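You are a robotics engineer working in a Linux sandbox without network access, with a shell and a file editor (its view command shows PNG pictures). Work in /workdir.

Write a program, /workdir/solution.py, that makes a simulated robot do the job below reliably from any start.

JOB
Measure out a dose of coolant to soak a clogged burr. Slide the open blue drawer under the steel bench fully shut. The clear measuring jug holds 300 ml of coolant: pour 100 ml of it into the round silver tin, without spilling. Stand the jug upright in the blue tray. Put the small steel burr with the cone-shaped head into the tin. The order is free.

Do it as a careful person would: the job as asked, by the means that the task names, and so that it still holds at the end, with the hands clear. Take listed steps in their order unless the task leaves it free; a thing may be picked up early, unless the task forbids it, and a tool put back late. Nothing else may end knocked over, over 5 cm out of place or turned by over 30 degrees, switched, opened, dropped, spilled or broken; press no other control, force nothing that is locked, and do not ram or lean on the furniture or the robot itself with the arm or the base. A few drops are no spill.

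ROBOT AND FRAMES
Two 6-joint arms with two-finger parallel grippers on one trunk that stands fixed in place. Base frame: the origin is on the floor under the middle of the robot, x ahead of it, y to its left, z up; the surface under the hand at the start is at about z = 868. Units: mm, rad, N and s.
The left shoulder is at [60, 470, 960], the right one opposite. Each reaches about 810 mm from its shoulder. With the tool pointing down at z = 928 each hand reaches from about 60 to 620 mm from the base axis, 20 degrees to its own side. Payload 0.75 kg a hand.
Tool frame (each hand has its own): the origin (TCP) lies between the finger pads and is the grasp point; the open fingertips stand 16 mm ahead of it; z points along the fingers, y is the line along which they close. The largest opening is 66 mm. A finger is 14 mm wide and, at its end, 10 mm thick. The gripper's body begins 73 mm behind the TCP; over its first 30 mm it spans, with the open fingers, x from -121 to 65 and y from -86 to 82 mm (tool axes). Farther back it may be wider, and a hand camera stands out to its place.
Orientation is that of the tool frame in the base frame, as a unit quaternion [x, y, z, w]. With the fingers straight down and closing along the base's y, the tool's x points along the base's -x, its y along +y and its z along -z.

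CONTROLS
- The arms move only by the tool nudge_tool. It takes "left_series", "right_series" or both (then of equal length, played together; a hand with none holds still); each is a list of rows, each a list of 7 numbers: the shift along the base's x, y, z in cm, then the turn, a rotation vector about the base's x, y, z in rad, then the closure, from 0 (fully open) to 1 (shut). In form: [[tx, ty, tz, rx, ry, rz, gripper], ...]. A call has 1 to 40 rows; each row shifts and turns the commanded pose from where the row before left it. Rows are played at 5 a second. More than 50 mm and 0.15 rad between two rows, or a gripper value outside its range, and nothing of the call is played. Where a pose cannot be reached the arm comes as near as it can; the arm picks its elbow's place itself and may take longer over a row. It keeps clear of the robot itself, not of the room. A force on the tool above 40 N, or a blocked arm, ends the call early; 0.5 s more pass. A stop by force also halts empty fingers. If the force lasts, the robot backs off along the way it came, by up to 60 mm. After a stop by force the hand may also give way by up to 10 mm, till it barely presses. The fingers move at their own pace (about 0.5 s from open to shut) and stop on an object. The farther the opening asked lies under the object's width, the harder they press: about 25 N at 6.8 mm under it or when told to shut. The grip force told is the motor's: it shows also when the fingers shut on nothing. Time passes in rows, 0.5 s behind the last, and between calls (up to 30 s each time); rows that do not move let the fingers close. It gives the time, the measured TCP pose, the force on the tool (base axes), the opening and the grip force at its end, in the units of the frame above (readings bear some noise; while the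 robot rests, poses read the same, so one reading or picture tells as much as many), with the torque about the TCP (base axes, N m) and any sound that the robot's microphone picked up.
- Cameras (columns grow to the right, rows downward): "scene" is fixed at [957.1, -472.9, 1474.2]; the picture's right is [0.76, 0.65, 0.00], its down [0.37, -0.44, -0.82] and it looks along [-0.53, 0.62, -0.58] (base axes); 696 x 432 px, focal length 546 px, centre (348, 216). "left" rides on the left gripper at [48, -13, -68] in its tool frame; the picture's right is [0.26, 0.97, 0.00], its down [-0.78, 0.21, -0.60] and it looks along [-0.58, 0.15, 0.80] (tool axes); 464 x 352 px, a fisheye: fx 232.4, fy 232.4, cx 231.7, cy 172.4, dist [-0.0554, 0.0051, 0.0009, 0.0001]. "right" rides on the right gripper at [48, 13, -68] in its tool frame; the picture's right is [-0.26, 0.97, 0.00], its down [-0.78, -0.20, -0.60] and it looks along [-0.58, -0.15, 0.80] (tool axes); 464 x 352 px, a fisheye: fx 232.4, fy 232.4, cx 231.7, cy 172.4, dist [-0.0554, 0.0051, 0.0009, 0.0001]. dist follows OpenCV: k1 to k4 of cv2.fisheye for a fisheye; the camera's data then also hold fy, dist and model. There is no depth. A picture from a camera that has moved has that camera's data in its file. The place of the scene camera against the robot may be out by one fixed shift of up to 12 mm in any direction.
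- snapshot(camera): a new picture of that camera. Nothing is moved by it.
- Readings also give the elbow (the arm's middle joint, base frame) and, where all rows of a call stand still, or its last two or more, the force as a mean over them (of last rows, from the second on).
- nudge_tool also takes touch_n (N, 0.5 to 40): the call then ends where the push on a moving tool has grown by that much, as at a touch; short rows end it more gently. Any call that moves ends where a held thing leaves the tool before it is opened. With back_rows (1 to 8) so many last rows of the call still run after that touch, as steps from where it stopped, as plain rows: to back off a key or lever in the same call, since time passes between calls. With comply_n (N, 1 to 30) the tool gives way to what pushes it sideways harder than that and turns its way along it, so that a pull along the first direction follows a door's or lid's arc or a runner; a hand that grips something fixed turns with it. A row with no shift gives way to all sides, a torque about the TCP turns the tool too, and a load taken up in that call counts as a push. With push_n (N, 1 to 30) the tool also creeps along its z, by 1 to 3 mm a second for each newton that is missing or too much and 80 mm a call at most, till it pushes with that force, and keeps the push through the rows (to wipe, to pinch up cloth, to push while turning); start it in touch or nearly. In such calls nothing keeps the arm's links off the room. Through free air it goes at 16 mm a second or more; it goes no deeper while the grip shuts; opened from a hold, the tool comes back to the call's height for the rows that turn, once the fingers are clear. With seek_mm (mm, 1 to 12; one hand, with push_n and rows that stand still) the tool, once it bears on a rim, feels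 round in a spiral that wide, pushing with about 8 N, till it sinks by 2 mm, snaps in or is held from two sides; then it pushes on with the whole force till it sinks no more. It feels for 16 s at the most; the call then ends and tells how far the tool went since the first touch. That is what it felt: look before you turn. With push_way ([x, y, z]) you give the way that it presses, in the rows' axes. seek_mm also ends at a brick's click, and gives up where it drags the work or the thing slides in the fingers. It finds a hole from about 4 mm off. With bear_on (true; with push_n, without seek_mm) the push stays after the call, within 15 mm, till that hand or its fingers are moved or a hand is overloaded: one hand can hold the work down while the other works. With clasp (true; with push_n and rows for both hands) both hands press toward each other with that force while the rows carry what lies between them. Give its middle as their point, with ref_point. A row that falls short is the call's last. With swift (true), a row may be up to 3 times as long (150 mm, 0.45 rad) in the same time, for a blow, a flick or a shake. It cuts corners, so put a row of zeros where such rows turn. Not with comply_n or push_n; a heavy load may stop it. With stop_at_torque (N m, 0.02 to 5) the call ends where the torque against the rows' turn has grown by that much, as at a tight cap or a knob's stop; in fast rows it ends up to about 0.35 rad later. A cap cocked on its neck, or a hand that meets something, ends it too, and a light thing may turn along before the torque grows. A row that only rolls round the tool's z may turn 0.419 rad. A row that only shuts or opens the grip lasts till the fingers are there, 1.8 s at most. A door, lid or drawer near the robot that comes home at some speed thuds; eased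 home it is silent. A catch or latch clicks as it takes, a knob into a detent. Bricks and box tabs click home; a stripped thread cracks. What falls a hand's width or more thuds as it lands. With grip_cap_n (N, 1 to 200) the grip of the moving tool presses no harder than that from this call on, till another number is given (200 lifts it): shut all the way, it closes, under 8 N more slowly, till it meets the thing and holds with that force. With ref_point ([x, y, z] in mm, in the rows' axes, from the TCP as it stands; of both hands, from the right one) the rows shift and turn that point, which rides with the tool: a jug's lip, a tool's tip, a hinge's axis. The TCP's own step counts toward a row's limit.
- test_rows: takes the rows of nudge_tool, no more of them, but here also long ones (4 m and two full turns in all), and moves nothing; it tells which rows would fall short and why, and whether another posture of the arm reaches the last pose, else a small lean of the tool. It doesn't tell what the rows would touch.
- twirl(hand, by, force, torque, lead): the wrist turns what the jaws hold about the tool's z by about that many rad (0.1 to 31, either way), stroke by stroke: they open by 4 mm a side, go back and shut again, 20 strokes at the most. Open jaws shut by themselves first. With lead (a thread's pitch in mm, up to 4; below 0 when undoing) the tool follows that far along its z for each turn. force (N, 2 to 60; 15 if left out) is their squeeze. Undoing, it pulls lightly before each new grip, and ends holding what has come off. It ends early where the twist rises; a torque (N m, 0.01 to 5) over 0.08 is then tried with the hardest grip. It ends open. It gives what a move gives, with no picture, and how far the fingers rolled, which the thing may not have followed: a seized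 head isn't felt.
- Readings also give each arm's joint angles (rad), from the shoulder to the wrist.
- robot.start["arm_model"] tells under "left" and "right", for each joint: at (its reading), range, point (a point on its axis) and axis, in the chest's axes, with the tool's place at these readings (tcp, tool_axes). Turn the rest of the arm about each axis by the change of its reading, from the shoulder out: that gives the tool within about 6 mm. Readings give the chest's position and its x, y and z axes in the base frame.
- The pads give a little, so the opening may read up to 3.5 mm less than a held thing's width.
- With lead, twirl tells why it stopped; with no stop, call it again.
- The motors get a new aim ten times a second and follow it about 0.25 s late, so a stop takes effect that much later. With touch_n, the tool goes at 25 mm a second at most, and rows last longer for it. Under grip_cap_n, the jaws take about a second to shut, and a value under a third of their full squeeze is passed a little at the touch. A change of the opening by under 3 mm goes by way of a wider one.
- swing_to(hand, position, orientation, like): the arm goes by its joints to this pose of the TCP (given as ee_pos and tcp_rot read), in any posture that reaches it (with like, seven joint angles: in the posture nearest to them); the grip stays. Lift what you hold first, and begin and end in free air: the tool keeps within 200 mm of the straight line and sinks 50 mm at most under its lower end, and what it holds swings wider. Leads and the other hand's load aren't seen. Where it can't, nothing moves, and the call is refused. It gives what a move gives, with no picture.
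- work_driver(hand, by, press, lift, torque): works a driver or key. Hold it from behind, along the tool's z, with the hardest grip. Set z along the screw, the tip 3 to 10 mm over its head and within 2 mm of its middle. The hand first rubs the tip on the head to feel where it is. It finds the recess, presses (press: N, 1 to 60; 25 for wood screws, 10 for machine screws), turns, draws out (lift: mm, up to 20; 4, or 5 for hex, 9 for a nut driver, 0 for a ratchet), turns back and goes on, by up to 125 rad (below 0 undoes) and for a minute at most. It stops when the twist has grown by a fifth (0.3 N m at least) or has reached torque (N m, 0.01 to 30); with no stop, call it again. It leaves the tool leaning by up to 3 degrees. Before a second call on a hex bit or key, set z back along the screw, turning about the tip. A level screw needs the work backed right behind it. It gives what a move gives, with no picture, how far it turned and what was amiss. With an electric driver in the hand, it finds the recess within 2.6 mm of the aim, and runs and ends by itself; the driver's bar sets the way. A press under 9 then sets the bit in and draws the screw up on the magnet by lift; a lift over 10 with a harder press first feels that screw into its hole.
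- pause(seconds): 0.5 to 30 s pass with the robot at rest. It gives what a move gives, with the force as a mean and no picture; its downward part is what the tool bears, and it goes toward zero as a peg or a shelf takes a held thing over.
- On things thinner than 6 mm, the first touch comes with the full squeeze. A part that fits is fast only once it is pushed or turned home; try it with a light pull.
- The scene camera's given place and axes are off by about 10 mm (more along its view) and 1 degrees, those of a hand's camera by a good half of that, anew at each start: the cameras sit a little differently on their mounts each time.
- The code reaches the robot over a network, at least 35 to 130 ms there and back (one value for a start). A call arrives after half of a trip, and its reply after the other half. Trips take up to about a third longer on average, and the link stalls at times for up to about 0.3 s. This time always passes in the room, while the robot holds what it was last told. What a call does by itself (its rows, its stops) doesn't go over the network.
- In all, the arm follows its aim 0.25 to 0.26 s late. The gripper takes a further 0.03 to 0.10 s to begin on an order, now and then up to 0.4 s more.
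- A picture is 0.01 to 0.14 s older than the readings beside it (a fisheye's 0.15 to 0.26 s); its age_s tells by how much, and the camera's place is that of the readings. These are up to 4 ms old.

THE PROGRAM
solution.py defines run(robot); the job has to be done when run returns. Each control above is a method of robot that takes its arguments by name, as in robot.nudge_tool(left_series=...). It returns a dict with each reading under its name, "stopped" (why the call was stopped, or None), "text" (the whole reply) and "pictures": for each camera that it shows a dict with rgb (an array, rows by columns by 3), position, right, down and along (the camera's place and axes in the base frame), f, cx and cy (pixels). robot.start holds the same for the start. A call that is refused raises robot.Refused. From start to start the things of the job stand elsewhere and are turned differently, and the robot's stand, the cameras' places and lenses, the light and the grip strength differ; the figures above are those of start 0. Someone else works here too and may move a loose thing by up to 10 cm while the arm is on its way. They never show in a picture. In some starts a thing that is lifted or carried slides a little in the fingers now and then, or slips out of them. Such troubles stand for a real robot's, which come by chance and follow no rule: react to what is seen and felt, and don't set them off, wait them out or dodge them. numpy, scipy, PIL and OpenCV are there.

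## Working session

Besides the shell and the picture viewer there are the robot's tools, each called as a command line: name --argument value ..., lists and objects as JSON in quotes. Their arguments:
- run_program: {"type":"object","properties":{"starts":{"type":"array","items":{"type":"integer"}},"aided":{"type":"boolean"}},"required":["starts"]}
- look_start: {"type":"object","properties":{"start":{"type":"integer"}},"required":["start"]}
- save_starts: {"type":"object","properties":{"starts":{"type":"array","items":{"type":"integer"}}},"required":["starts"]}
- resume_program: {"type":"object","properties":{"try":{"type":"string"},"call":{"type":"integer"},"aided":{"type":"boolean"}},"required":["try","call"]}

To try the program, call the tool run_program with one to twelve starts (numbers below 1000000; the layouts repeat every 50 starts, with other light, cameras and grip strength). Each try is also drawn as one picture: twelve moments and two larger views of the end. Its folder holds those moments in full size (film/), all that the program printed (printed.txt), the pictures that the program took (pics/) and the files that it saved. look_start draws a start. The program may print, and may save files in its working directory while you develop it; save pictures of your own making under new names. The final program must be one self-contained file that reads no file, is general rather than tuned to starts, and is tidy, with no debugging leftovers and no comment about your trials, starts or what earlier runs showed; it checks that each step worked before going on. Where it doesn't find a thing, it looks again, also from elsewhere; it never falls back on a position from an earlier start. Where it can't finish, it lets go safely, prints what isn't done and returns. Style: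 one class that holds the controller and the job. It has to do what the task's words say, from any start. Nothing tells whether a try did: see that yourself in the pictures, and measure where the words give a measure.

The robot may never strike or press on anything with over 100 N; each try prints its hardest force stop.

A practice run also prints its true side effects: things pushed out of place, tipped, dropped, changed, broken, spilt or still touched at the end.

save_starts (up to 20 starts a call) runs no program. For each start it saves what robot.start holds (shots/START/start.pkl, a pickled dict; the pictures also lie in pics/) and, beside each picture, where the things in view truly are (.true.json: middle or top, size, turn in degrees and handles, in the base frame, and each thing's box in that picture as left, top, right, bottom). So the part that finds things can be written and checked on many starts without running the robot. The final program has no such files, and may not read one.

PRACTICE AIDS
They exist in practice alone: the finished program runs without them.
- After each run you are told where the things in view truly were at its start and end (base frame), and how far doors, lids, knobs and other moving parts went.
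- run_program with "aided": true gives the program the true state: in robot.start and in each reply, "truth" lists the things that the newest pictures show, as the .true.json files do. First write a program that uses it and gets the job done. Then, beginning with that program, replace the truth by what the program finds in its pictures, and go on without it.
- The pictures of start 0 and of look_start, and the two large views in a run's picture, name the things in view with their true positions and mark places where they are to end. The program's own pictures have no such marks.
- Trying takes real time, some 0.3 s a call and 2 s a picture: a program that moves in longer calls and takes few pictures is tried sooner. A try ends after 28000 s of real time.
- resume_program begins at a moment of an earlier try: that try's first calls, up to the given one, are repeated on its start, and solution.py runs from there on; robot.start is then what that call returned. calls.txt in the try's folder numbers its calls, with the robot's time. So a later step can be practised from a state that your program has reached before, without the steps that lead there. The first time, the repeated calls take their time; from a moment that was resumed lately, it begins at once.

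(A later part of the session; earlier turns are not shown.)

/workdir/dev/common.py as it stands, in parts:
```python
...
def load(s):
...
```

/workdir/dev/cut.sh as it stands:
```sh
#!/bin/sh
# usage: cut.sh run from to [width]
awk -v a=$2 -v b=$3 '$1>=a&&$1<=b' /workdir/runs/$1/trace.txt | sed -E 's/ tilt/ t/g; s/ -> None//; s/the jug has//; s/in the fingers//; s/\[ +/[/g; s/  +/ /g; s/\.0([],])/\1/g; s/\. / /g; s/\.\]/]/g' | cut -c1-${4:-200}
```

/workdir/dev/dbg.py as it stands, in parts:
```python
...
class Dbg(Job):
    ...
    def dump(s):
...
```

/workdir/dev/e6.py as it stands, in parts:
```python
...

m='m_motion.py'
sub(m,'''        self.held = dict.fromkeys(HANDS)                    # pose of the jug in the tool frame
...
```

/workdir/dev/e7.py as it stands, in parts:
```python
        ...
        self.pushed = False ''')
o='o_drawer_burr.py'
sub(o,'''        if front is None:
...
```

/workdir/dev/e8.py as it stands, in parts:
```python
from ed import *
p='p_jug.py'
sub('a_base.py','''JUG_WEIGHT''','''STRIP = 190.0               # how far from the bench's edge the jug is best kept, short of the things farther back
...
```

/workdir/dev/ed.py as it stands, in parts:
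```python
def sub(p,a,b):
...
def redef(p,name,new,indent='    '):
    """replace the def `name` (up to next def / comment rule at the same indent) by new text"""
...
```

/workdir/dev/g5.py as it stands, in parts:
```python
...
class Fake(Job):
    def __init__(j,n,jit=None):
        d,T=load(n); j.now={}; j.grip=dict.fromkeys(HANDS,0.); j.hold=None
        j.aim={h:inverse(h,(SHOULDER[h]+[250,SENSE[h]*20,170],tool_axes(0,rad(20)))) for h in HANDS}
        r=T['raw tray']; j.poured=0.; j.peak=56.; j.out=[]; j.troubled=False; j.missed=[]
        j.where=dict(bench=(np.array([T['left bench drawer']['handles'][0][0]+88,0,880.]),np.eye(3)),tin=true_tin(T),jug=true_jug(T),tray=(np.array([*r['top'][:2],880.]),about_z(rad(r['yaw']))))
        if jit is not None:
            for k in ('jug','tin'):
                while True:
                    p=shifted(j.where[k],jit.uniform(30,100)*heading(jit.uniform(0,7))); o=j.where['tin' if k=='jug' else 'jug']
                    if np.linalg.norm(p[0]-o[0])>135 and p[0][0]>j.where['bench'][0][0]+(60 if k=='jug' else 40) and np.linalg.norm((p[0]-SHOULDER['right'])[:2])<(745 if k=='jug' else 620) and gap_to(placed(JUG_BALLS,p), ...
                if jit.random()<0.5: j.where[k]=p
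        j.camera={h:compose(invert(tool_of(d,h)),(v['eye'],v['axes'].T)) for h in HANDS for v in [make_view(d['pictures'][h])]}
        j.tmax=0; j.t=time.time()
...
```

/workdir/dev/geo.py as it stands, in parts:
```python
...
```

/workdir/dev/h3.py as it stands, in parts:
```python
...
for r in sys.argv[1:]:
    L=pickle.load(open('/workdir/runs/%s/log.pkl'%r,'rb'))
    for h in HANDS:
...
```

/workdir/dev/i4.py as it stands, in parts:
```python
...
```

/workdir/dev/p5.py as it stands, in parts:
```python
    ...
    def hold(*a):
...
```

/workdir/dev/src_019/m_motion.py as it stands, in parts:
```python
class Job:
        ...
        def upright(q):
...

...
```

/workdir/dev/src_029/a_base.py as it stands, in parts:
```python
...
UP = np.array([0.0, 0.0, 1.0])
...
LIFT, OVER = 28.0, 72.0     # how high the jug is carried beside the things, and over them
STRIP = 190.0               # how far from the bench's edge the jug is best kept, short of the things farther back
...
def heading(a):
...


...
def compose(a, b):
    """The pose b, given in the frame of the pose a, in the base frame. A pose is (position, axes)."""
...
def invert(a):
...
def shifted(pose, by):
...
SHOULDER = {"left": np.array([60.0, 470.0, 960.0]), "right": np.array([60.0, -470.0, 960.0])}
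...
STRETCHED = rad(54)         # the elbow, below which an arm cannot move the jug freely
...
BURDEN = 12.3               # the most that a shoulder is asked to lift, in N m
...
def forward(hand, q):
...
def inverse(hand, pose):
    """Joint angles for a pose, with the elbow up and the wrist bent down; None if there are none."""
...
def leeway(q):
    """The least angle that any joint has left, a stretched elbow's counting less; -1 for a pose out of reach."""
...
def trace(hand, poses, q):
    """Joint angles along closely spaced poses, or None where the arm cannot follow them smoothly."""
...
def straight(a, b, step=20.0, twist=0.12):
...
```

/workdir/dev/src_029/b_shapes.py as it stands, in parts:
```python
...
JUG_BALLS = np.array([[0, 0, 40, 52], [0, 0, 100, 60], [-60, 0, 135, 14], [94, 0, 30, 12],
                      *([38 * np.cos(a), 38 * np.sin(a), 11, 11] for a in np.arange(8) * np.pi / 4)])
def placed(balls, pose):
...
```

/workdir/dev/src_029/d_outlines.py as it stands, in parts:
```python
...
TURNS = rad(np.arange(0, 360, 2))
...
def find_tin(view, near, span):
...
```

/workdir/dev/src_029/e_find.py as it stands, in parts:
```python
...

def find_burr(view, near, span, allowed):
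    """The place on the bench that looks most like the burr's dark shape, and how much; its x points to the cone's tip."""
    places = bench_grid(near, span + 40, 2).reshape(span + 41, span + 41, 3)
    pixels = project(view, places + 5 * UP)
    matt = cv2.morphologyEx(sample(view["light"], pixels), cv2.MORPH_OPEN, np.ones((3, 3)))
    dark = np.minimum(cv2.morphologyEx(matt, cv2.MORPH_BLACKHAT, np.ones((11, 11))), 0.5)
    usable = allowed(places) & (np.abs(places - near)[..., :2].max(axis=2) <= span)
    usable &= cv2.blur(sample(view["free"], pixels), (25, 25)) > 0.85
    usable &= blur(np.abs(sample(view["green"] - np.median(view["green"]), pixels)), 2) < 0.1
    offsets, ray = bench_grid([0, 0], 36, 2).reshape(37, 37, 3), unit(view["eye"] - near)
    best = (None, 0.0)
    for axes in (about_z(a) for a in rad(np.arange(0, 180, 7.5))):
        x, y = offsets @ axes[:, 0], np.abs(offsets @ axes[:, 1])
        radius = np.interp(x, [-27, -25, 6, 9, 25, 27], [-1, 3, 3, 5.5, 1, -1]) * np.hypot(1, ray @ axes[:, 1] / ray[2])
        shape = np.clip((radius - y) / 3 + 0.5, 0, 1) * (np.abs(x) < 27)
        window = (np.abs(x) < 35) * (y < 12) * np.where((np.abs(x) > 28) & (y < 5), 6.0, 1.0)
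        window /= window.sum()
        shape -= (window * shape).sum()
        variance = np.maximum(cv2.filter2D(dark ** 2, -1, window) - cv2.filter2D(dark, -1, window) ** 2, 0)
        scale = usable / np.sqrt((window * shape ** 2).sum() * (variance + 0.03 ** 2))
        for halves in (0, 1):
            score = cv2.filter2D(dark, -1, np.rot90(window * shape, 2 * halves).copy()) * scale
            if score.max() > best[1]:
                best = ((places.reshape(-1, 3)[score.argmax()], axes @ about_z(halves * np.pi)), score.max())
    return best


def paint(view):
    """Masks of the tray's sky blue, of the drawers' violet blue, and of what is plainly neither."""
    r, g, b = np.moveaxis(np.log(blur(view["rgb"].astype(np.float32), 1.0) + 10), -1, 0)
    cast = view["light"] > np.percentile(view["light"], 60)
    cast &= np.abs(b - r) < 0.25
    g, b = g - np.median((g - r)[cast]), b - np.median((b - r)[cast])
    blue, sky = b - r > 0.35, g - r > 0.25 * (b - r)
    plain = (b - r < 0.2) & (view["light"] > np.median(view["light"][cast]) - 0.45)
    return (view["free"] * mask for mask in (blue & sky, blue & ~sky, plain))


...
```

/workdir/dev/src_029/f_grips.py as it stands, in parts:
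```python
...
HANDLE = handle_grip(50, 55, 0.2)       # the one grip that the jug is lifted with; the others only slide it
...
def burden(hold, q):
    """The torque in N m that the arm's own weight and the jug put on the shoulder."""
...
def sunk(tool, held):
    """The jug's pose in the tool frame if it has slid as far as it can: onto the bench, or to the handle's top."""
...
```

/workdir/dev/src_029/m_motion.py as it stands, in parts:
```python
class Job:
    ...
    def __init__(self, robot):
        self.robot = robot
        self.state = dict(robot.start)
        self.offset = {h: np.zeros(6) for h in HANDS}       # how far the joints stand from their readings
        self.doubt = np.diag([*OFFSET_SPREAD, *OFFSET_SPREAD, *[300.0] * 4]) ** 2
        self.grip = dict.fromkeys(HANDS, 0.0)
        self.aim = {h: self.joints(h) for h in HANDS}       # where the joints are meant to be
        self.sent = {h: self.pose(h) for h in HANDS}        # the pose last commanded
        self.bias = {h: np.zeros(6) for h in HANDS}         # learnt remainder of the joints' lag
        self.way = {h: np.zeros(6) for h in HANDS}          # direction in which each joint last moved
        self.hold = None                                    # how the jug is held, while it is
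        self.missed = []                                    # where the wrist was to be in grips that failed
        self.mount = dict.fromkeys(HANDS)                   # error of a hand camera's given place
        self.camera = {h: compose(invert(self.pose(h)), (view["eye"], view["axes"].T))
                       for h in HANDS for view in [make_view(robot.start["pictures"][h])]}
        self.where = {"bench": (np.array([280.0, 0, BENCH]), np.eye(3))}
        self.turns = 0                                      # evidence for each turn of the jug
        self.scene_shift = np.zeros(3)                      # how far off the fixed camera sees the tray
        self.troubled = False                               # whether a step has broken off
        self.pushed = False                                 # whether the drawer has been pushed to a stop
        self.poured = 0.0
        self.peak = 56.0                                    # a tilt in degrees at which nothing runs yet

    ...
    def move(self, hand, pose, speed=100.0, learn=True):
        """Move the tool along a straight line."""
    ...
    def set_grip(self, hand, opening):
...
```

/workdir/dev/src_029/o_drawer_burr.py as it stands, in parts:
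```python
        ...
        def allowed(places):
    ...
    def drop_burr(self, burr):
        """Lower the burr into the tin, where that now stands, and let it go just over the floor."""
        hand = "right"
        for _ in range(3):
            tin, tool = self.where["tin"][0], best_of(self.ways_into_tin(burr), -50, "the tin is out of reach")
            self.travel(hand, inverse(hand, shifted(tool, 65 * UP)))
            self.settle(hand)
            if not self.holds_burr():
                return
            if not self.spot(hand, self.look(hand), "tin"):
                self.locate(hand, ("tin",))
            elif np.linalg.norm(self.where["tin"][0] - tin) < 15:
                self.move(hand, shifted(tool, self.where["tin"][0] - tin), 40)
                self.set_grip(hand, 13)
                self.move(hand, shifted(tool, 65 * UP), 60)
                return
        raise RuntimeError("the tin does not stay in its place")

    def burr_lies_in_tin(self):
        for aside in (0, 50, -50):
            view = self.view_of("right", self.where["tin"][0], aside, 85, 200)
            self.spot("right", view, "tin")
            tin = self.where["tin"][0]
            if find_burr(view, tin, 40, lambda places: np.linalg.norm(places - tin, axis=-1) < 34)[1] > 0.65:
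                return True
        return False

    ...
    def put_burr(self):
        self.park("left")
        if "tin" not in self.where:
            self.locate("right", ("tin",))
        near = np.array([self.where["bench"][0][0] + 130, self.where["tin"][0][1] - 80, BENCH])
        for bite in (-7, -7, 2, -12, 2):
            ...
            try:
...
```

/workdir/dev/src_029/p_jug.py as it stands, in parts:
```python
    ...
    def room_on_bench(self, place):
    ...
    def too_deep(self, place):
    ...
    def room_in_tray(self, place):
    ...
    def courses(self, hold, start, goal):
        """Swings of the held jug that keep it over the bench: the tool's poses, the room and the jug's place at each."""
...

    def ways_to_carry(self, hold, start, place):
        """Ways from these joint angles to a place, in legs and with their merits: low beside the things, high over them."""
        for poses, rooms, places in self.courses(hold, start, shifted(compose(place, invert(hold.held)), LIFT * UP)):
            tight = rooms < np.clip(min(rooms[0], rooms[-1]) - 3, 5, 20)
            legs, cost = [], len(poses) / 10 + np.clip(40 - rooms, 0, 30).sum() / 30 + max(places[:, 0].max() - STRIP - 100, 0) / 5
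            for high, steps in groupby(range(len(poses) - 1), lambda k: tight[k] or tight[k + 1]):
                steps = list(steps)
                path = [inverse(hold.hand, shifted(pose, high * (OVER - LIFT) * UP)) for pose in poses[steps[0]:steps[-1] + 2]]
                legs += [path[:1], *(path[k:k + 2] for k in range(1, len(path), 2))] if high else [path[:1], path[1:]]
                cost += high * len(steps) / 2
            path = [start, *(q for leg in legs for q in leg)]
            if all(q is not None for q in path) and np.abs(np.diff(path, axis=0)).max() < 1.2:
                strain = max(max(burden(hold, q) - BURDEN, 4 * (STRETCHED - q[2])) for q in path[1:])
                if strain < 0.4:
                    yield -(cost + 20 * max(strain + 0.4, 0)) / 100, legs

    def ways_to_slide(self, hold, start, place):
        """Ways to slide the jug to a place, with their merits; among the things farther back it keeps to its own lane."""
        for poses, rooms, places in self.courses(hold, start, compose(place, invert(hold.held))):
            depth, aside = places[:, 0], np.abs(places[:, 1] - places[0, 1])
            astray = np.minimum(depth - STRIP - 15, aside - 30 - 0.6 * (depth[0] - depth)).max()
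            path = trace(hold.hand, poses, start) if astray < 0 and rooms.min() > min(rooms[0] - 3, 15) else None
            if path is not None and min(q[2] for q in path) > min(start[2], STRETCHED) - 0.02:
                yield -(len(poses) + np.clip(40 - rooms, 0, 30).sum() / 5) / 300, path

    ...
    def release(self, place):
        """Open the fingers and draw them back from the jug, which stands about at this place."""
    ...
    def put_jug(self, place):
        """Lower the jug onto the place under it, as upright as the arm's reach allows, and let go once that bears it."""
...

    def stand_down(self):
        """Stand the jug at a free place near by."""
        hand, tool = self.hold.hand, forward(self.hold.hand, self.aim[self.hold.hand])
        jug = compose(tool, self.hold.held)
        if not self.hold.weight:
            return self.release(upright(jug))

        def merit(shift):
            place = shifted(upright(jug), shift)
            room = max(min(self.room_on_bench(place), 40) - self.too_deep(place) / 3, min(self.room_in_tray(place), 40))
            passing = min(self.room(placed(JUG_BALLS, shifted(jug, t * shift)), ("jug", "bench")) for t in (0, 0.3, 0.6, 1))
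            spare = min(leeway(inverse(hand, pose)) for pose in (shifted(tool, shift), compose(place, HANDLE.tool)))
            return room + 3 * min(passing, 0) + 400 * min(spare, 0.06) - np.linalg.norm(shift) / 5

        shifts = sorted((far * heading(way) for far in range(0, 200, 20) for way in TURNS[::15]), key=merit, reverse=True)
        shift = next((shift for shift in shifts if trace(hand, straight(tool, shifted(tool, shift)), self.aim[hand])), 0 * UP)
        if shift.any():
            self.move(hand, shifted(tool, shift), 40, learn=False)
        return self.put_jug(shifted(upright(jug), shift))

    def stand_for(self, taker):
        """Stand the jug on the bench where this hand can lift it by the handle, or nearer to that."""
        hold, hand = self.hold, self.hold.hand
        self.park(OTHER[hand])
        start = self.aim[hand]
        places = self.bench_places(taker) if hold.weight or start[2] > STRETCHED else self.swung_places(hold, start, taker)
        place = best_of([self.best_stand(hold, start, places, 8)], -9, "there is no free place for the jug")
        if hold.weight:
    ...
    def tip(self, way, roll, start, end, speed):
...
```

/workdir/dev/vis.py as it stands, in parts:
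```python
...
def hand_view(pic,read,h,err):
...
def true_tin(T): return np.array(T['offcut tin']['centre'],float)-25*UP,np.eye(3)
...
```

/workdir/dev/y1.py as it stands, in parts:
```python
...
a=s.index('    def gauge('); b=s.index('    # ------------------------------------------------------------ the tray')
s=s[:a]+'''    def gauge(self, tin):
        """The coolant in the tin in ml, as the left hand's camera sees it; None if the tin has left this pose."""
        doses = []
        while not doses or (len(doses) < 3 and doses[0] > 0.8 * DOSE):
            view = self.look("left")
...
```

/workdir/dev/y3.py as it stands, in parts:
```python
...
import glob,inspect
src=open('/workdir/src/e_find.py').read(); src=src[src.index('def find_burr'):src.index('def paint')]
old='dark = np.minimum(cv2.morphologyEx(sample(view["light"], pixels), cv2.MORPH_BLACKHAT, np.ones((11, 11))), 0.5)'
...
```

```bash
cd /workdir; cd dev; python i4.py 029 | sed -E "s/'hex key[^']*',? ?//g"; cd ..; for s in 22 107; do echo == $s; grep -E "> (carry|put_jug|take_jug|stand_down)|!|release|SLID" runs/029_start$s/trace.txt | sed -E 's/ +/ /g' | cut -c1-130; done
```

```text
029_start107 ['cone burr n85 drop_burr [ -3.   3. -73.]', 'index card n125 carry [  30. -125.    0.]']
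029_start22 ['offcut tin n83 take_burr [ 61. -26.   0.]', 'cone burr n115 drop_burr [ -1.  -4. -69.]', 'index card n328 carry [ 51. 192.   0.]']
029_start25 ['cone burr n85 drop_burr [ -2.   0. -69.]']
029_start30 ['cone burr n88 drop_burr [  5.  11. -76.]']
029_start31 ['cone burr n87 drop_burr [ -1.   1. -75.]']
029_start34 ['cone burr n85 drop_burr [  2.   0. -72.]']
029_start35 ['offcut tin n79 drop_burr [ 37. -50.   0.]', 'cone burr n90 drop_burr [  2.  -4. -77.]']
029_start38 ['cone burr n86 drop_burr [ -4.  -2. -74.]']
029_start39 ['offcut tin n82 drop_burr [ 6. 95.  0.]', 'cone burr n94 drop_burr [ -1.  -1. -76.]']
029_start58 ['cone burr n90 drop_burr [ -2.  -6. -72.]']
029_start70 ['cone burr n79 drop_burr [ -3.   0. -74.]']
029_start74 ['cone burr n81 drop_burr [ -3.  -1. -72.]']
== 22
121 196.0 > take_jug [right,gripr45/18]
136 221.6 SLID 3 None p=[ 565. -102. 1010.] e=[-2. 5. 4.] r=[ 0.9 0.6 -0.5] w=10.5 F=[15.0, 12.8, 1.0] sc=0.00 slid d=[-0. 0. 0.1]
136 221.6 > stand_down []
142 228.9 < release [([516. -80. 880.] yaw180 tilt0.0)] -> None TRUE [505.0, -71.0, 952.0] y-178.0 t0 f880.0
146 233.3 > take_jug [right,griph50/0]
154 245.5 > carry [([ 554. -366. 880.] yaw-97 tilt0.0)]
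274 399.9 > carry [([516. 10. 880.] yaw180 tilt0.0)]
284 413.9 ! carry there is no free way for the jug 
284 413.9 ! stand_for there is no free way for the jug 
284 413.9 ! stow_jug there is no free way for the jug 
286 416.2 > stand_down []
287 420.6 > put_jug [([ 594. -383. 880.] yaw-122 tilt0.0)]
298 433.3 < release [([ 594. -383. 880.] yaw-122 tilt0.0)] -> None TRUE [584.0, -393.0, 952.0] y-122.0 t0 f880.0
310 484.5 > take_jug [right,griph50/0]
319 497.7 > carry [([516. 10. 880.] yaw180 tilt0.0)]
328 535.1 ! see_hold the jug has slid far in the fingers sc=0.60 slid d=[-0.4 -1.4 33.9] r=[-0.2 0.7 -0.3] est [503. 12. 954.] ([5
328 535.1 ! carry the jug has slid far in the fingers 
328 535.1 ! stand_for the jug has slid far in the fingers 
328 535.1 ! stow_jug the jug has slid far in the fingers 
330 537.1 > stand_down []
330 537.1 > put_jug [([519. 12. 880.] yaw-178 tilt0.0)]
340 548.6 < release [([519. 12. 880.] yaw-178 tilt0.0)] -> None TRUE [508.0, 17.0, 952.0] y-179.0 t0 f880.0
352 570.0 > take_jug [left,griph50/0]
363 584.8 > carry [([660. 320. 884.] yaw143 tilt0.0)]
384 612.6 > put_jug [([660. 320. 884.] yaw143 tilt0.0)]
395 627.7 < release [([660. 320. 884.] yaw143 tilt0.0)] -> None TRUE [650.0, 327.0, 956.0] y143.0 t0 f884.0
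== 107
 89 165.0 > take_jug [right,griph50/0]
 98 182.1 SLID 7 None p=[428. -78. 946.] e=[ 2. -1. -1.] r=[ 0. 0.1 -0.3] w=21.8 F=[9.5, 12.6, -3.5] sc=0.00 slid d=[0. 0. 1.1] r=
 98 182.1 > stand_down []
103 188.8 < release [([489. -50. 880.] yaw-156 tilt0.0)] -> None TRUE [477.0, -59.0, 952.0] y-156.0 t0 f880.0
107 196.0 > take_jug [right,griph50/0]
117 211.0 > carry [([ 512. -345. 880.] yaw-85 tilt0.0)]
125 239.6 ! see_hold the jug has slid far in the fingers sc=0.58 slid d=[ 2.5 0.9 40.2] r=[-0.5 -3.2 0.2] est [ 609. -272. 955.] (
125 239.6 ! carry the jug has slid far in the fingers 
125 239.6 ! pour_dose the jug has slid far in the fingers 
127 241.9 > stand_down []
128 245.7 > put_jug [([ 565. -342. 880.] yaw-105 tilt0.0)]
138 258.1 < release [([ 565. -342. 880.] yaw-105 tilt0.0)] -> None TRUE [562.0, -351.0, 952.0] y-105.0 t0 f880.0
142 264.1 > take_jug [right,griph50/0]
154 280.1 > carry [([ 512. -346. 880.] yaw-85 tilt0.0)]
262 404.0 > carry [([459. -50. 880.] yaw168 tilt0.0)]
283 457.7 ! see_hold the jug has turned far in the fingers sc=0.71 slid d=[ 0. -0.7 8.8] r=[-0.2 18.1 0. ] est [446. -47. 972.] ([
283 457.7 ! carry the jug has turned far in the fingers 
283 457.7 ! stand_for the jug has turned far in the fingers 
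283 457.7 ! stow_jug the jug has turned far in the fingers 
285 459.9 > stand_down []
285 459.9 > put_jug [([448. -48. 880.] yaw168 tilt0.0)]
295 473.0 < release [([448. -48. 880.] yaw168 tilt0.0)] -> None TRUE [434.0, -46.0, 952.0] y168.0 t0 f880.0
307 494.9 > take_jug [left,griph50/0]
317 509.9 > carry [([593. 230. 884.] yaw123 tilt0.0)]
323 522.5 ! see_hold the jug has slid far in the fingers sc=0.33 slid d=[14.7 -1.2 40. ] r=[-0. 4.5 0.7] est [588. 29. 954.] ([596
323 522.5 ! carry the jug has slid far in the fingers 
323 522.5 ! stow_jug the jug has slid far in the fingers 
325 524.7 > stand_down []
326 529.1 > put_jug [([527. -17. 880.] yaw142 tilt0.0)]
337 543.6 < release [([527. -17. 880.] yaw142 tilt0.0)] -> None TRUE [506.0, -8.0, 952.0] y140.0 t0 f880.0
349 562.1 > take_jug [left,griph50/0]
358 577.1 > carry [([593. 230. 884.] yaw123 tilt0.0)]
379 604.2 > carry [([591. 240. 884.] yaw113 tilt0.0)]
384 609.5 > put_jug [([591. 240. 884.] yaw113 tilt0.0)]
396 626.4 < release [([591. 240. 884.] yaw113 tilt0.0)] -> None TRUE [596.0, 247.0, 956.0] y113.0 t0 f884.0
```

View /workdir/runs/029_start107/film.png

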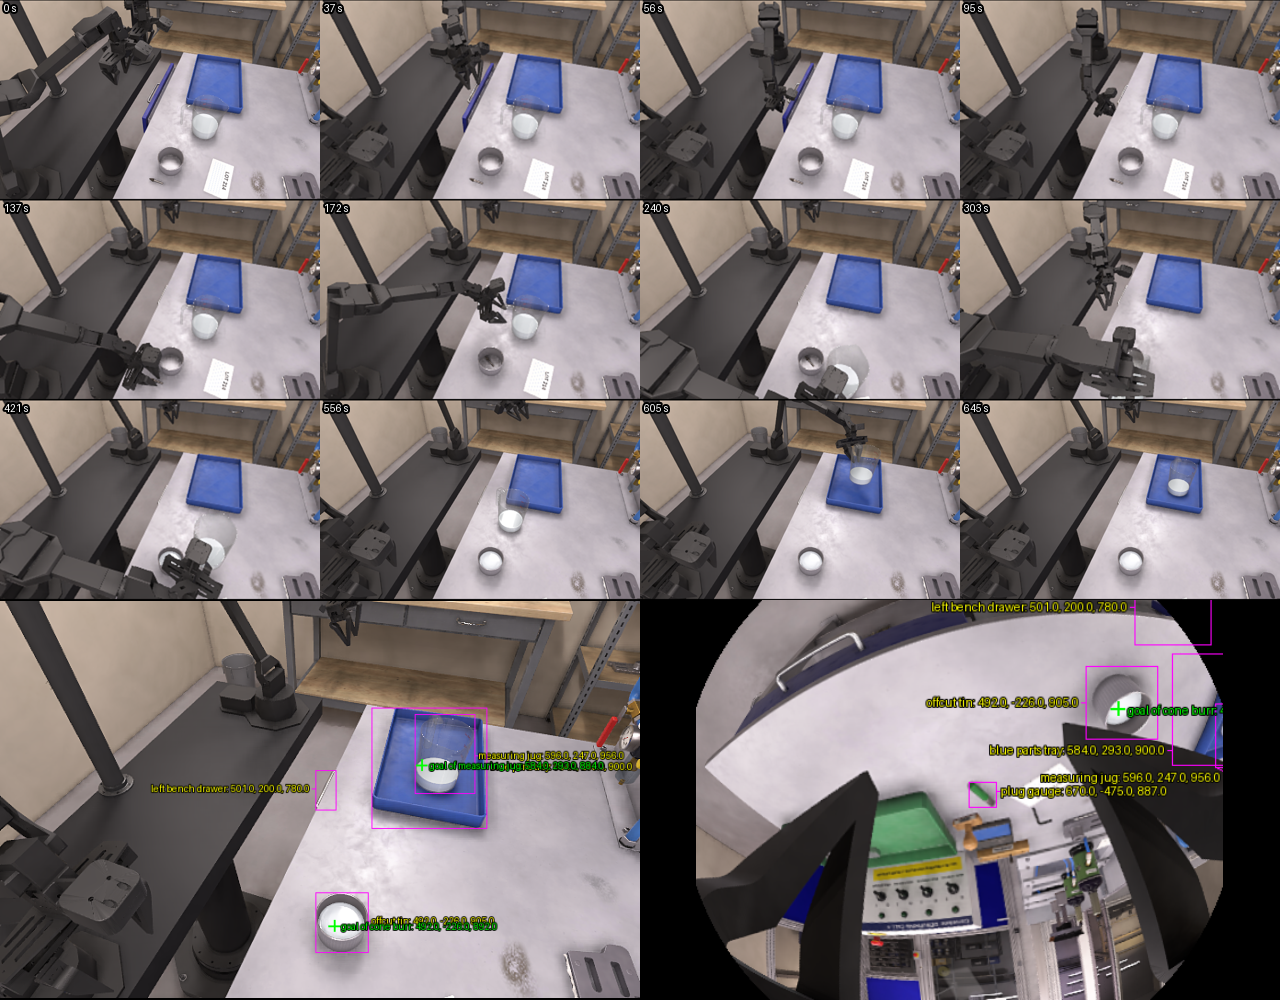

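```bash
cd /workdir; dev/cut.sh 029_start35 56 125 150 | grep -v "< move\|< reach\|set_grip" | head -40; cat > dev/j4.py <<'E'
from vis import *
L=pickle.load(open('/workdir/runs/%s/log.pkl'%sys.argv[1],'rb')); a,b=int(sys.argv[2]),int(sys.argv[3])
ims=[]
for e in L:
    if a<=e['n']<=b:
        im=np.ascontiguousarray(e['pic']['rgb']); cv2.putText(im,'%d %s'%(e['n'],e['cam']),(3,14),0,0.5,(255,255,0),1,cv2.LINE_AA); ims.append(cv2.resize(im,(464,352)))
        print(e['n'],e['T'].get('cone burr',{}).get('centre'),e['T']['offcut tin']['centre'])
ims=ims[:6]; ims+=[0*ims[0]]*(-len(ims)%3)
cv2.imwrite('/workdir/dev/a.png',np.vstack([np.hstack(ims[k:k+3]) for k in range(0,len(ims),3)])[...,::-1])
E
cd dev; python j4.py 029_start35 86 101
```

```text
 58 117.3 < burr_in [view,[480 -339.5 880 ],220] -> ([458 -354 880] yaw180 t0.0) 
 60 119.1 < burr_in [view,[458 -353.5 880 ],120] -> ([456 -360 880] yaw180 t0.0) 
 60 119.1 > take_burr [([456 -360 880] yaw180 t0.0),-7]
 62 120.5 < burr_in [view,[456 -359.5 880 ],30] -> ([462 -360 880] yaw180 t0.0) 
 77 137.6 < take_burr -> [10.5 -0 12 ] 
 77 137.6 > drop_burr [[10.5 -0 12 ]]
 79 140.5 < spot [right,view,tin] -> False 
 81 146.5 < spot [right,view,tin] -> True 
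 81 146.5 locate jug [4.1 -9.5 0 ] -0 tin [-4.5 -5.7 0 ] tray [15 -12] 0 off [-0.6 0.1 -0.2 3.3 -1.2 -1.5] [1 0.1 0.3 -5.2 1 -2.9]
 81 146.5 < locate [right,[tin]] None
 84 149.6 < spot [right,view,tin] -> True 
 87 155.5 < drop_burr 
 90 161.1 < spot [right,view,tin] -> True 
 92 162.2 < spot [right,view,tin] -> True 
 94 163.7 < spot [right,view,tin] -> True 
 94 163.7 < burr_lies_in_tin [] -> False 
 96 165.9 < burr_in [view,[456 -359.5 880 ],220] 
 98 168.1 < burr_in [view,[433.9 -339.3 880 ],220] 
100 172.2 < burr_in [view,[461.2 -419.3 880 ],220] 
102 175.4 < burr_in [view,[510.8 -288.1 880 ],220] 
104 179.7 < burr_in [view,[337.8 -380.4 880 ],220] 
106 182.7 < burr_in [view,[582.6 -440 880 ],220] 
108 186.5 < burr_in [view,[409.2 -185.7 880 ],220] 
110 192.2 < burr_in [view,[359.3 -545.9 880 ],220] 
112 197.8 < burr_in [view,[681.4 -277.1 880 ],220] 
114 202.5 < burr_in [view,[206.4 -256.6 880 ],220] 
114 202.5 ! put_burr could not find the burr 
114 202.5 > recover []
116 204.5 < recover 
116 204.5 > put_burr []
119 207.4 < burr_in [view,[480 -389 880],220] 
121 209.7 < burr_in [view,[457.9 -368.8 880 ],220] 
123 213.1 < burr_in [view,[485.2 -448.8 880 ],220] 
125 216.8 < burr_in [view,[534.8 -317.6 880 ],220] 
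90 [541.0, -305.0, 889.0] [547.0, -299.0, 905.0]
92 [541.0, -305.0, 889.0] [547.0, -299.0, 905.0]
94 [541.0, -305.0, 889.0] [547.0, -299.0, 905.0]
96 [541.0, -305.0, 889.0] [547.0, -299.0, 905.0]
98 [541.0, -305.0, 889.0] [547.0, -299.0, 905.0]
100 [541.0, -305.0, 889.0] [547.0, -299.0, 905.0]
```

View /workdir/dev/a.png

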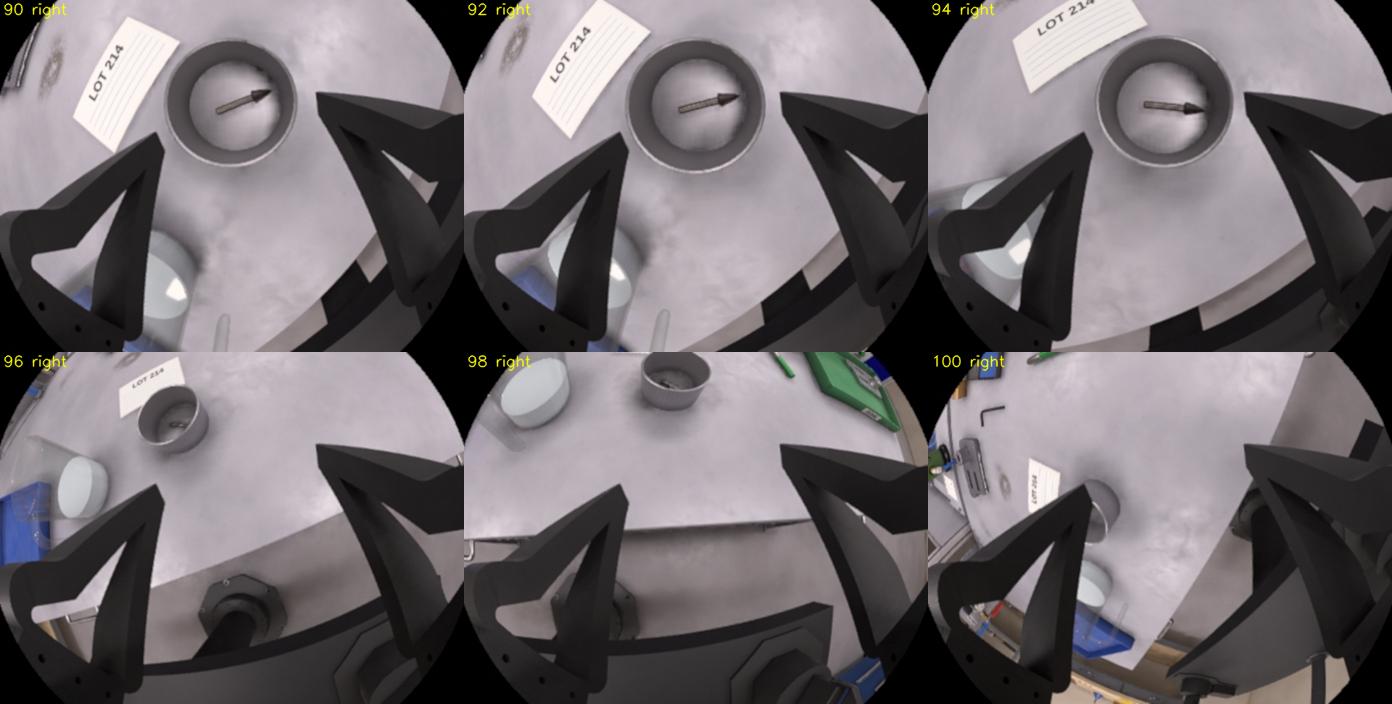

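```bash
cd /workdir/dev; cat > j5.py <<'E'
from vis import *
import glob,re
out=[]
for r in sorted(glob.glob('/workdir/runs/02[4-9]_*')):
    try: L=pickle.load(open(r+'/log.pkl','rb')); tr=open(r+'/trace.txt').read().split('\n')
    except Exception as e: continue
    ns=set()
    for i,l in enumerate(tr):
        if '< burr_lies_in_tin' in l:
            k=i-1
            while '< spot' in tr[k] and k>i-4: ns.add(int(tr[k].split()[0])); k-=1
    for e in L:
        if e['n'] in ns and e['cam']=='right' and 'cone burr' in e['T']:
            v=hand_view(e['pic'],e['read'],'right',e['mount']['right'])
            t=true_tin(e['T']); seen,sc=find_tin(v,t[0],60)
            inside=np.linalg.norm((np.array(e['T']['cone burr']['centre'])-t[0])[:2])<40
            out.append((r[14:],e['n'],e['pic'],e['read'],e['mount']['right'],seen,sc,inside))
pickle.dump(out,open('/tmp/intin.pkl','wb')); print(len(out),sum(o[-1] for o in out))
E
python j5.py; cat > j6.py <<'E'
from vis import *
src=open('/workdir/src/e_find.py').read()
a=src.index('def find_burr'); b=src.index('def paint')
exec(src[a:b].replace('def find_burr','def fb2').replace("    usable = allowed","    dark *= allowed(places)\n    usable = allowed"))
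O=pickle.load(open('/tmp/intin.pkl','rb')); R=[]
for r,n,pic,read,m,seen,sc,inside in O:
    v=hand_view(pic,read,'right',m); tin=seen[0]
    # put the tin's foot on the bench plane
    v['eye']=v['eye']+[0,0,880-tin[2]]; tin=np.array([*tin[:2],880.])
    f=lambda F,rad_: F(v,tin,40,lambda p:np.linalg.norm(p-tin,axis=-1)<rad_)[1]
    R.append((inside,f(find_burr,34),f(fb2,30),f(fb2,33),f(fb2,36)))
R=np.array(R,float); np.set_printoptions(precision=2)
for k in range(1,5): print(k,'in',np.sort(R[R[:,0]==1,k])[:8],'empty',np.sort(R[R[:,0]==0,k])[-4:])
E
python j6.py
```

```text
122 65
1 in [0.55 0.55 0.55 0.56 0.57 0.59 0.62 0.71] empty [0.58 0.58 0.59 0.59]
2 in [0.69 0.76 0.77 0.77 0.78 0.79 0.79 0.8 ] empty [0.52 0.53 0.53 0.58]
3 in [0.76 0.76 0.77 0.77 0.79 0.79 0.8  0.8 ] empty [0.58 0.58 0.58 0.58]
4 in [0.75 0.76 0.77 0.77 0.77 0.78 0.78 0.78] empty [0.6  0.61 0.61 0.63]
```

```bash
cd /workdir/dev; cat > j7.py <<'E'
from vis import *
import glob
src=open('/workdir/src/e_find.py').read()
a=src.index('def find_burr'); b=src.index('def paint')
exec(src[a:b].replace('def find_burr','def fb2').replace("    usable = allowed","    dark *= allowed(places)\n    usable = allowed"))
R=[]
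for r in sorted(glob.glob('/workdir/runs/02[89]_*')):
    L=pickle.load(open(r+'/log.pkl','rb')); k=0
    for e in L:
        if e['tag'] in('put_burr',) and e['cam']=='right' and 'cone burr' in e['T'] and k<(8 if r.endswith('35') else 2):
            k+=1; v=hand_view(e['pic'],e['read'],'right',e['mount']['right']); B=np.array(e['T']['cone burr']['centre'],float); B[2]=880
            tin=e['where']['tin'][0]; edge=e['where']['bench'][0][0]
            seen,sc=find_tin(v,tin,60)
            if sc>0.5: v['eye']=v['eye']+tin-seen[0]
            al=lambda p:((p[...,0]>edge)&(np.linalg.norm(p-SHOULDER['right'],axis=-1)<720)&(np.linalg.norm(p-tin,axis=-1)>45))
            o=[F(v,B,220,al) for F in (find_burr,fb2)]
            R.append([x for p,s in o for x in (s,np.linalg.norm(p[0]-B))])
R=np.array(R); np.set_printoptions(precision=2)
print(len(R)); print(R[(abs(R[:,0]-R[:,2])>0.01)|(R[:,3]>25)])
E
python j7.py
```

```text
54
[[  0.7  299.83   0.81 255.25]
 [  0.63 237.7    0.66 237.7 ]
 [  0.59  47.41   0.77 262.37]
 [  0.59 138.52   0.63  51.22]
 [  0.64 266.12   0.64 266.12]
 [  0.65 171.69   0.72 257.4 ]]
```

```bash
cd /workdir/dev; cat > e_tmp.py <<'E'
from ed import *
sub('e_find.py','''def find_burr(view, near, span, allowed):
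    """The place on the bench that looks most like the burr's dark shape, and how much; its x points to the cone's tip."""''','''def find_burr(view, near, span, allowed, wall=np.inf):
    """The place on the bench that looks most like the burr's dark shape, and how much; its x points to the cone's tip.

    What lies beyond a wall round the middle of the search is left out.
    """''')
sub('e_find.py','''np.ones((11, 11))), 0.5)
''','''np.ones((11, 11))), 0.5)
    dark *= np.linalg.norm(places - near, axis=-1) < wall
''')
sub('o_drawer_burr.py','''axis=-1) < 34)[1] > 0.65''','''axis=-1) < 33, 33)[1] > 0.67''')
sub('o_drawer_burr.py','''                self.set_grip(hand, 13)
''','''                self.set_grip(hand, 13)
                self.dropped = True
''')
sub('o_drawer_burr.py','''        near = np.array([self.where["bench"][0][0] + 130''','''        if self.dropped and self.burr_lies_in_tin():
            return
        near = np.array([self.where["bench"][0][0] + 130''')
sub('m_motion.py','''        self.poured = 0.0
''','''        self.dropped = False                                # whether the burr has been let go over the tin
        self.poured = 0.0
''')
redef('p_jug.py','ways_to_carry','''
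    def ways_to_carry(self, hold, start, place):
        """Ways from these joint angles to a place, in legs and with their merits: low beside the things, high over them.

        The legs are short wherever the jug would drag something along if it slid down.
        """
        for poses, rooms, places in self.courses(hold, start, shifted(compose(place, invert(hold.held)), LIFT * UP)):
            tight, deep = rooms < np.clip(min(rooms[0], rooms[-1]) - 3, 5, 20), places[:, 0] > STRIP - 15
            cost = len(poses) / 10 + np.clip(40 - rooms, 0, 30).sum() / 30 + max(places[:, 0].max() - STRIP - 100, 0) / 5
            legs = []
            for high, steps in groupby(range(1, len(poses)), lambda k: tight[k - 1] or tight[k]):
                steps = list(steps)
                path = {k: inverse(hold.hand, shifted(poses[k], high * (OVER - LIFT) * UP)) for k in (steps[0] - 1, *steps)}
                legs.append([path[steps[0] - 1]])
                for wary, stretch in groupby(steps, (deep | high).take):
                    stretch = [path[k] for k in stretch]
                    legs += [stretch[k:k + 2] for k in range(0, len(stretch), 2)] if wary else [stretch]
                    cost += len(stretch) * (0.5 if high else 0.3 * wary)
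            path = [start, *(q for leg in legs for q in leg)]
            if all(q is not None for q in path) and np.abs(np.diff(path, axis=0)).max() < 1.2:
                strain = max(max(burden(hold, q) - BURDEN, 4 * (STRETCHED - q[2])) for q in path[1:])
                if strain < 0.4:
                    yield -(cost + 20 * max(strain + 0.4, 0)) / 100, legs
''')
redef('p_jug.py','stand_down','''
    def stand_down(self):
        """Stand the jug at a free place near by, lifting it there if it has sunk."""
        hand, now = self.hold.hand, forward(self.hold.hand, self.aim[self.hold.hand])
        jug = compose(now, self.hold.held)
        if not self.hold.weight:
            return self.release(upright(jug))
        rise = np.clip(12 - self.room(placed(JUG_BALLS, jug), ("jug",)), 0, 30) * UP
        tool, jug = shifted(now, rise), shifted(jug, rise)

        def merit(shift):
            place = shifted(upright(jug), shift)
            room = max(min(self.room_on_bench(place), 40) - self.too_deep(place) / 3, min(self.room_in_tray(place), 40))
            passing = min(self.room(placed(JUG_BALLS, shifted(jug, t * shift)), ("jug", "bench")) for t in (0, 0.3, 0.6, 1))
            spare = min(leeway(inverse(hand, pose)) for pose in (shifted(tool, shift), compose(place, HANDLE.tool)))
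            return room + 3 * min(passing, 0) + 400 * min(spare, 0.06) - np.linalg.norm(shift) / 5

        def reachable(shift):
            return trace(hand, straight(now, tool) + straight(tool, shifted(tool, shift)), self.aim[hand])

        shifts = sorted((far * heading(way) for far in range(0, 200, 20) for way in TURNS[::15]), key=merit, reverse=True)
        shift = next(filter(reachable, shifts), 0 * UP)
        if shift.any():
            self.move(hand, tool, 30, learn=False)
            self.move(hand, shifted(tool, shift), 40, learn=False)
        return self.put_jug(shifted(upright(jug), shift))
''')
E
python e_tmp.py; sed -i 's/j.missed=\[\]/j.missed=[]; j.dropped=False/' g5.py; cd ..; dev/cut.sh 029_start107 117 139 230 | grep -v "set_grip\|reach"; dev/cut.sh 029_start22 274 329 200 | grep  "see_hold\|carry"
```

```text
117 211.0 > carry [([512 -345 880] yaw-85 t0.0)]
119 213.1 < see_hold [] -> True sc=0.58 slid d=[1.1 -0.5 -0.5] r=[-0.1 -1.6 0.3] est [493 -51 985] ([507 -45 912] yaw-156 t1.5) w=21.9 b=10.1 q3=99 F=[1.6, 2.1, -15] TRUE [489, -53, 980] y-156.0 t2 f905.0
121 214.7 < see_hold [] -> False sc=0.59 slid d=[1.1 -0.5 -0.5] r=[-0.1 -1.6 0.3] est [490 -52 983] ([502 -46 911] yaw-156 t0.3) w=21.9 b=10.1 q3=99 F=[5.2, 6.4, -11.9] TRUE [485, -54, 978] y-156.0 t3 f901.0
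125 239.6 ! see_hold slid far sc=0.58 slid d=[2.5 0.9 40.2] r=[-0.5 -3.2 0.2] est [609 -272 955] ([615 -255 883] yaw-105 t4.0) w=22.0 b=11.1 q3=76 F=[-8.2, 2, -2.2] TRUE [605, -276, 953] y-105.0 t0 f880.0
125 239.6 ! carry slid far 
125 239.6 ! pour_dose slid far 
125 239.6 > recover []
127 241.9 > stand_down []
128 245.7 < move [right,([543 -416 984] yaw-105 t129.4),40] p=[543 -413 988] e=[-0 3 4] r=[1.2 -0.1 -0.3] w=21.8 F=[19, -2.6, -1.3]
128 245.7 > put_jug [([565 -342 880] yaw-105 t0.0)]
129 247.3 < move [right,([547 -410 988] yaw-106 t133.2),30] p=[548 -407 995] e=[1 3 7] r=[1.5 -0.6 -0.3] w=21.8 F=[-16.4, 1.3, -1.3]
130 248.3 < move [right,([547 -410 984] yaw-106 t133.2),20] p=[548 -407 991] e=[1 3 7] r=[1.4 -0.8 -0.2] w=21.8 F=[0.5, -1.7, 7.9]
131 249.3 < move [right,([547 -410 980] yaw-106 t133.2),20] p=[548 -407 988] e=[1 3 8] r=[1.3 -0.8 -0.3] w=21.8 F=[1.3, -3.3, 7.6]
132 250.3 < move [right,([547 -410 976] yaw-106 t133.2),20] p=[548 -407 986] e=[1 3 10] r=[1.4 -0.8 -0.1] w=21.8 F=[0.6, -2.9, 9.5]
133 251.3 < move [right,([547 -410 972] yaw-106 t133.2),20] p=[548 -407 986] e=[2 3 14] r=[1.6 -0.9 -0.4] w=21.8 F=[1.8, -3.9, 13.7]
138 258.1 < release [([565 -342 880] yaw-105 t0.0)] TRUE [562, -351, 952] y-105.0 t0 f880.0
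138 258.1 < put_jug TRUE [562, -351, 952] y-105.0 t0 f880.0
138 258.1 < stand_down 
138 258.1 < recover 
138 258.1 > pour_dose []
274 399.9 > carry [([516 10 880] yaw180 t0.0)]
276 404.1 < see_hold [] -> False sc=0.61 slid d=[2.7 0.3 -0.5] r=[0.2 5 -1.1] est [551 -379 1028] ([552 -366 956] yaw-97 t0.6) w=21.8 b=9.7 q3=77 F=[-0.2, 0.8, -13] TRUE [551, -380, 1026] y-98.0 t2 f9
278 406.3 < see_hold [] -> False sc=0.51 slid d=[2.7 0.3 -0.5] r=[0.2 5 -1.1] est [583 -352 1029] ([587 -339 956] yaw-105 t0.6) w=21.8 b=9.8 q3=79 F=[24.6, -5.1, -3.4] TRUE [583, -352, 1026] y-106.0 t
280 408.4 < see_hold [] -> False sc=0.50 slid d=[2.7 0.3 -0.5] r=[0.2 5 -1.1] est [611 -326 1028] ([617 -313 956] yaw-112 t0.7) w=21.8 b=10.0 q3=80 F=[23.7, -3.6, -3.1] TRUE [610, -326, 1026] y-113.0 
282 410.7 < see_hold [] -> True sc=0.57 slid d=[4.8 -0.5 3.9] r=[0.1 9.2 -0.2] est [642 -296 1017] ([647 -289 944] yaw-121 t3.7) w=21.6 b=10.3 q3=81 F=[24.7, -1.3, -3.5] TRUE [640, -297, 1016] y-122.0
284 413.9 < see_hold [] -> True sc=0.51 slid d=[6.7 -0.8 5.6] r=[-0.3 12.5 0.4] est [649 -287 975] ([654 -279 902] yaw-122 t2.9) w=21.7 b=10.5 q3=86 F=[5.5, -1.4, 3.3] TRUE [644, -288, 975] y-122.0 t3
284 413.9 ! carry there is no free way for the jug 
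318 496.5 < see_hold [] -> True sc=0.48 slid d=[0.3 -1.2 -2.4] r=[-0.1 -3.8 0.6] est [593 -386 960] ([603 -372 888] yaw-122 t3.9) w=21.8 b=9.3 q3=97 F=[-7, -0.1, 2.5] TRUE [594, -382, 953] y-123.0 t0 
319 497.7 > carry [([516 10 880] yaw180 t0.0)]
321 500.7 < see_hold [] -> True sc=0.63 slid d=[2.7 -0.7 0.8] r=[-0.1 2.1 0.4] est [590 -388 978] ([594 -382 904] yaw-122 t4.7) w=21.7 b=9.2 q3=94 F=[6, -1.3, -9.8] TRUE [589, -387, 977] y-122.0 t5 f8
323 503.0 < see_hold [] -> False sc=0.60 slid d=[2.7 -0.7 0.8] r=[-0.1 2.1 0.4] est [598 -380 984] ([605 -368 911] yaw-123 t0.6) w=21.7 b=9.2 q3=95 F=[2.3, -1.4, 3] TRUE [596, -379, 982] y-123.0 t2 f9
328 535.1 ! see_hold slid far sc=0.60 slid d=[-0.4 -1.4 33.9] r=[-0.2 0.7 -0.3] est [503 12 954] ([519 12 882] yaw-178 t2.3) w=21.8 b=11.8 q3=62 F=[-1.3, -10.8, -1] TRUE [500, 15, 953] y-179.0 t1 f880
328 535.1 ! carry slid far 
```

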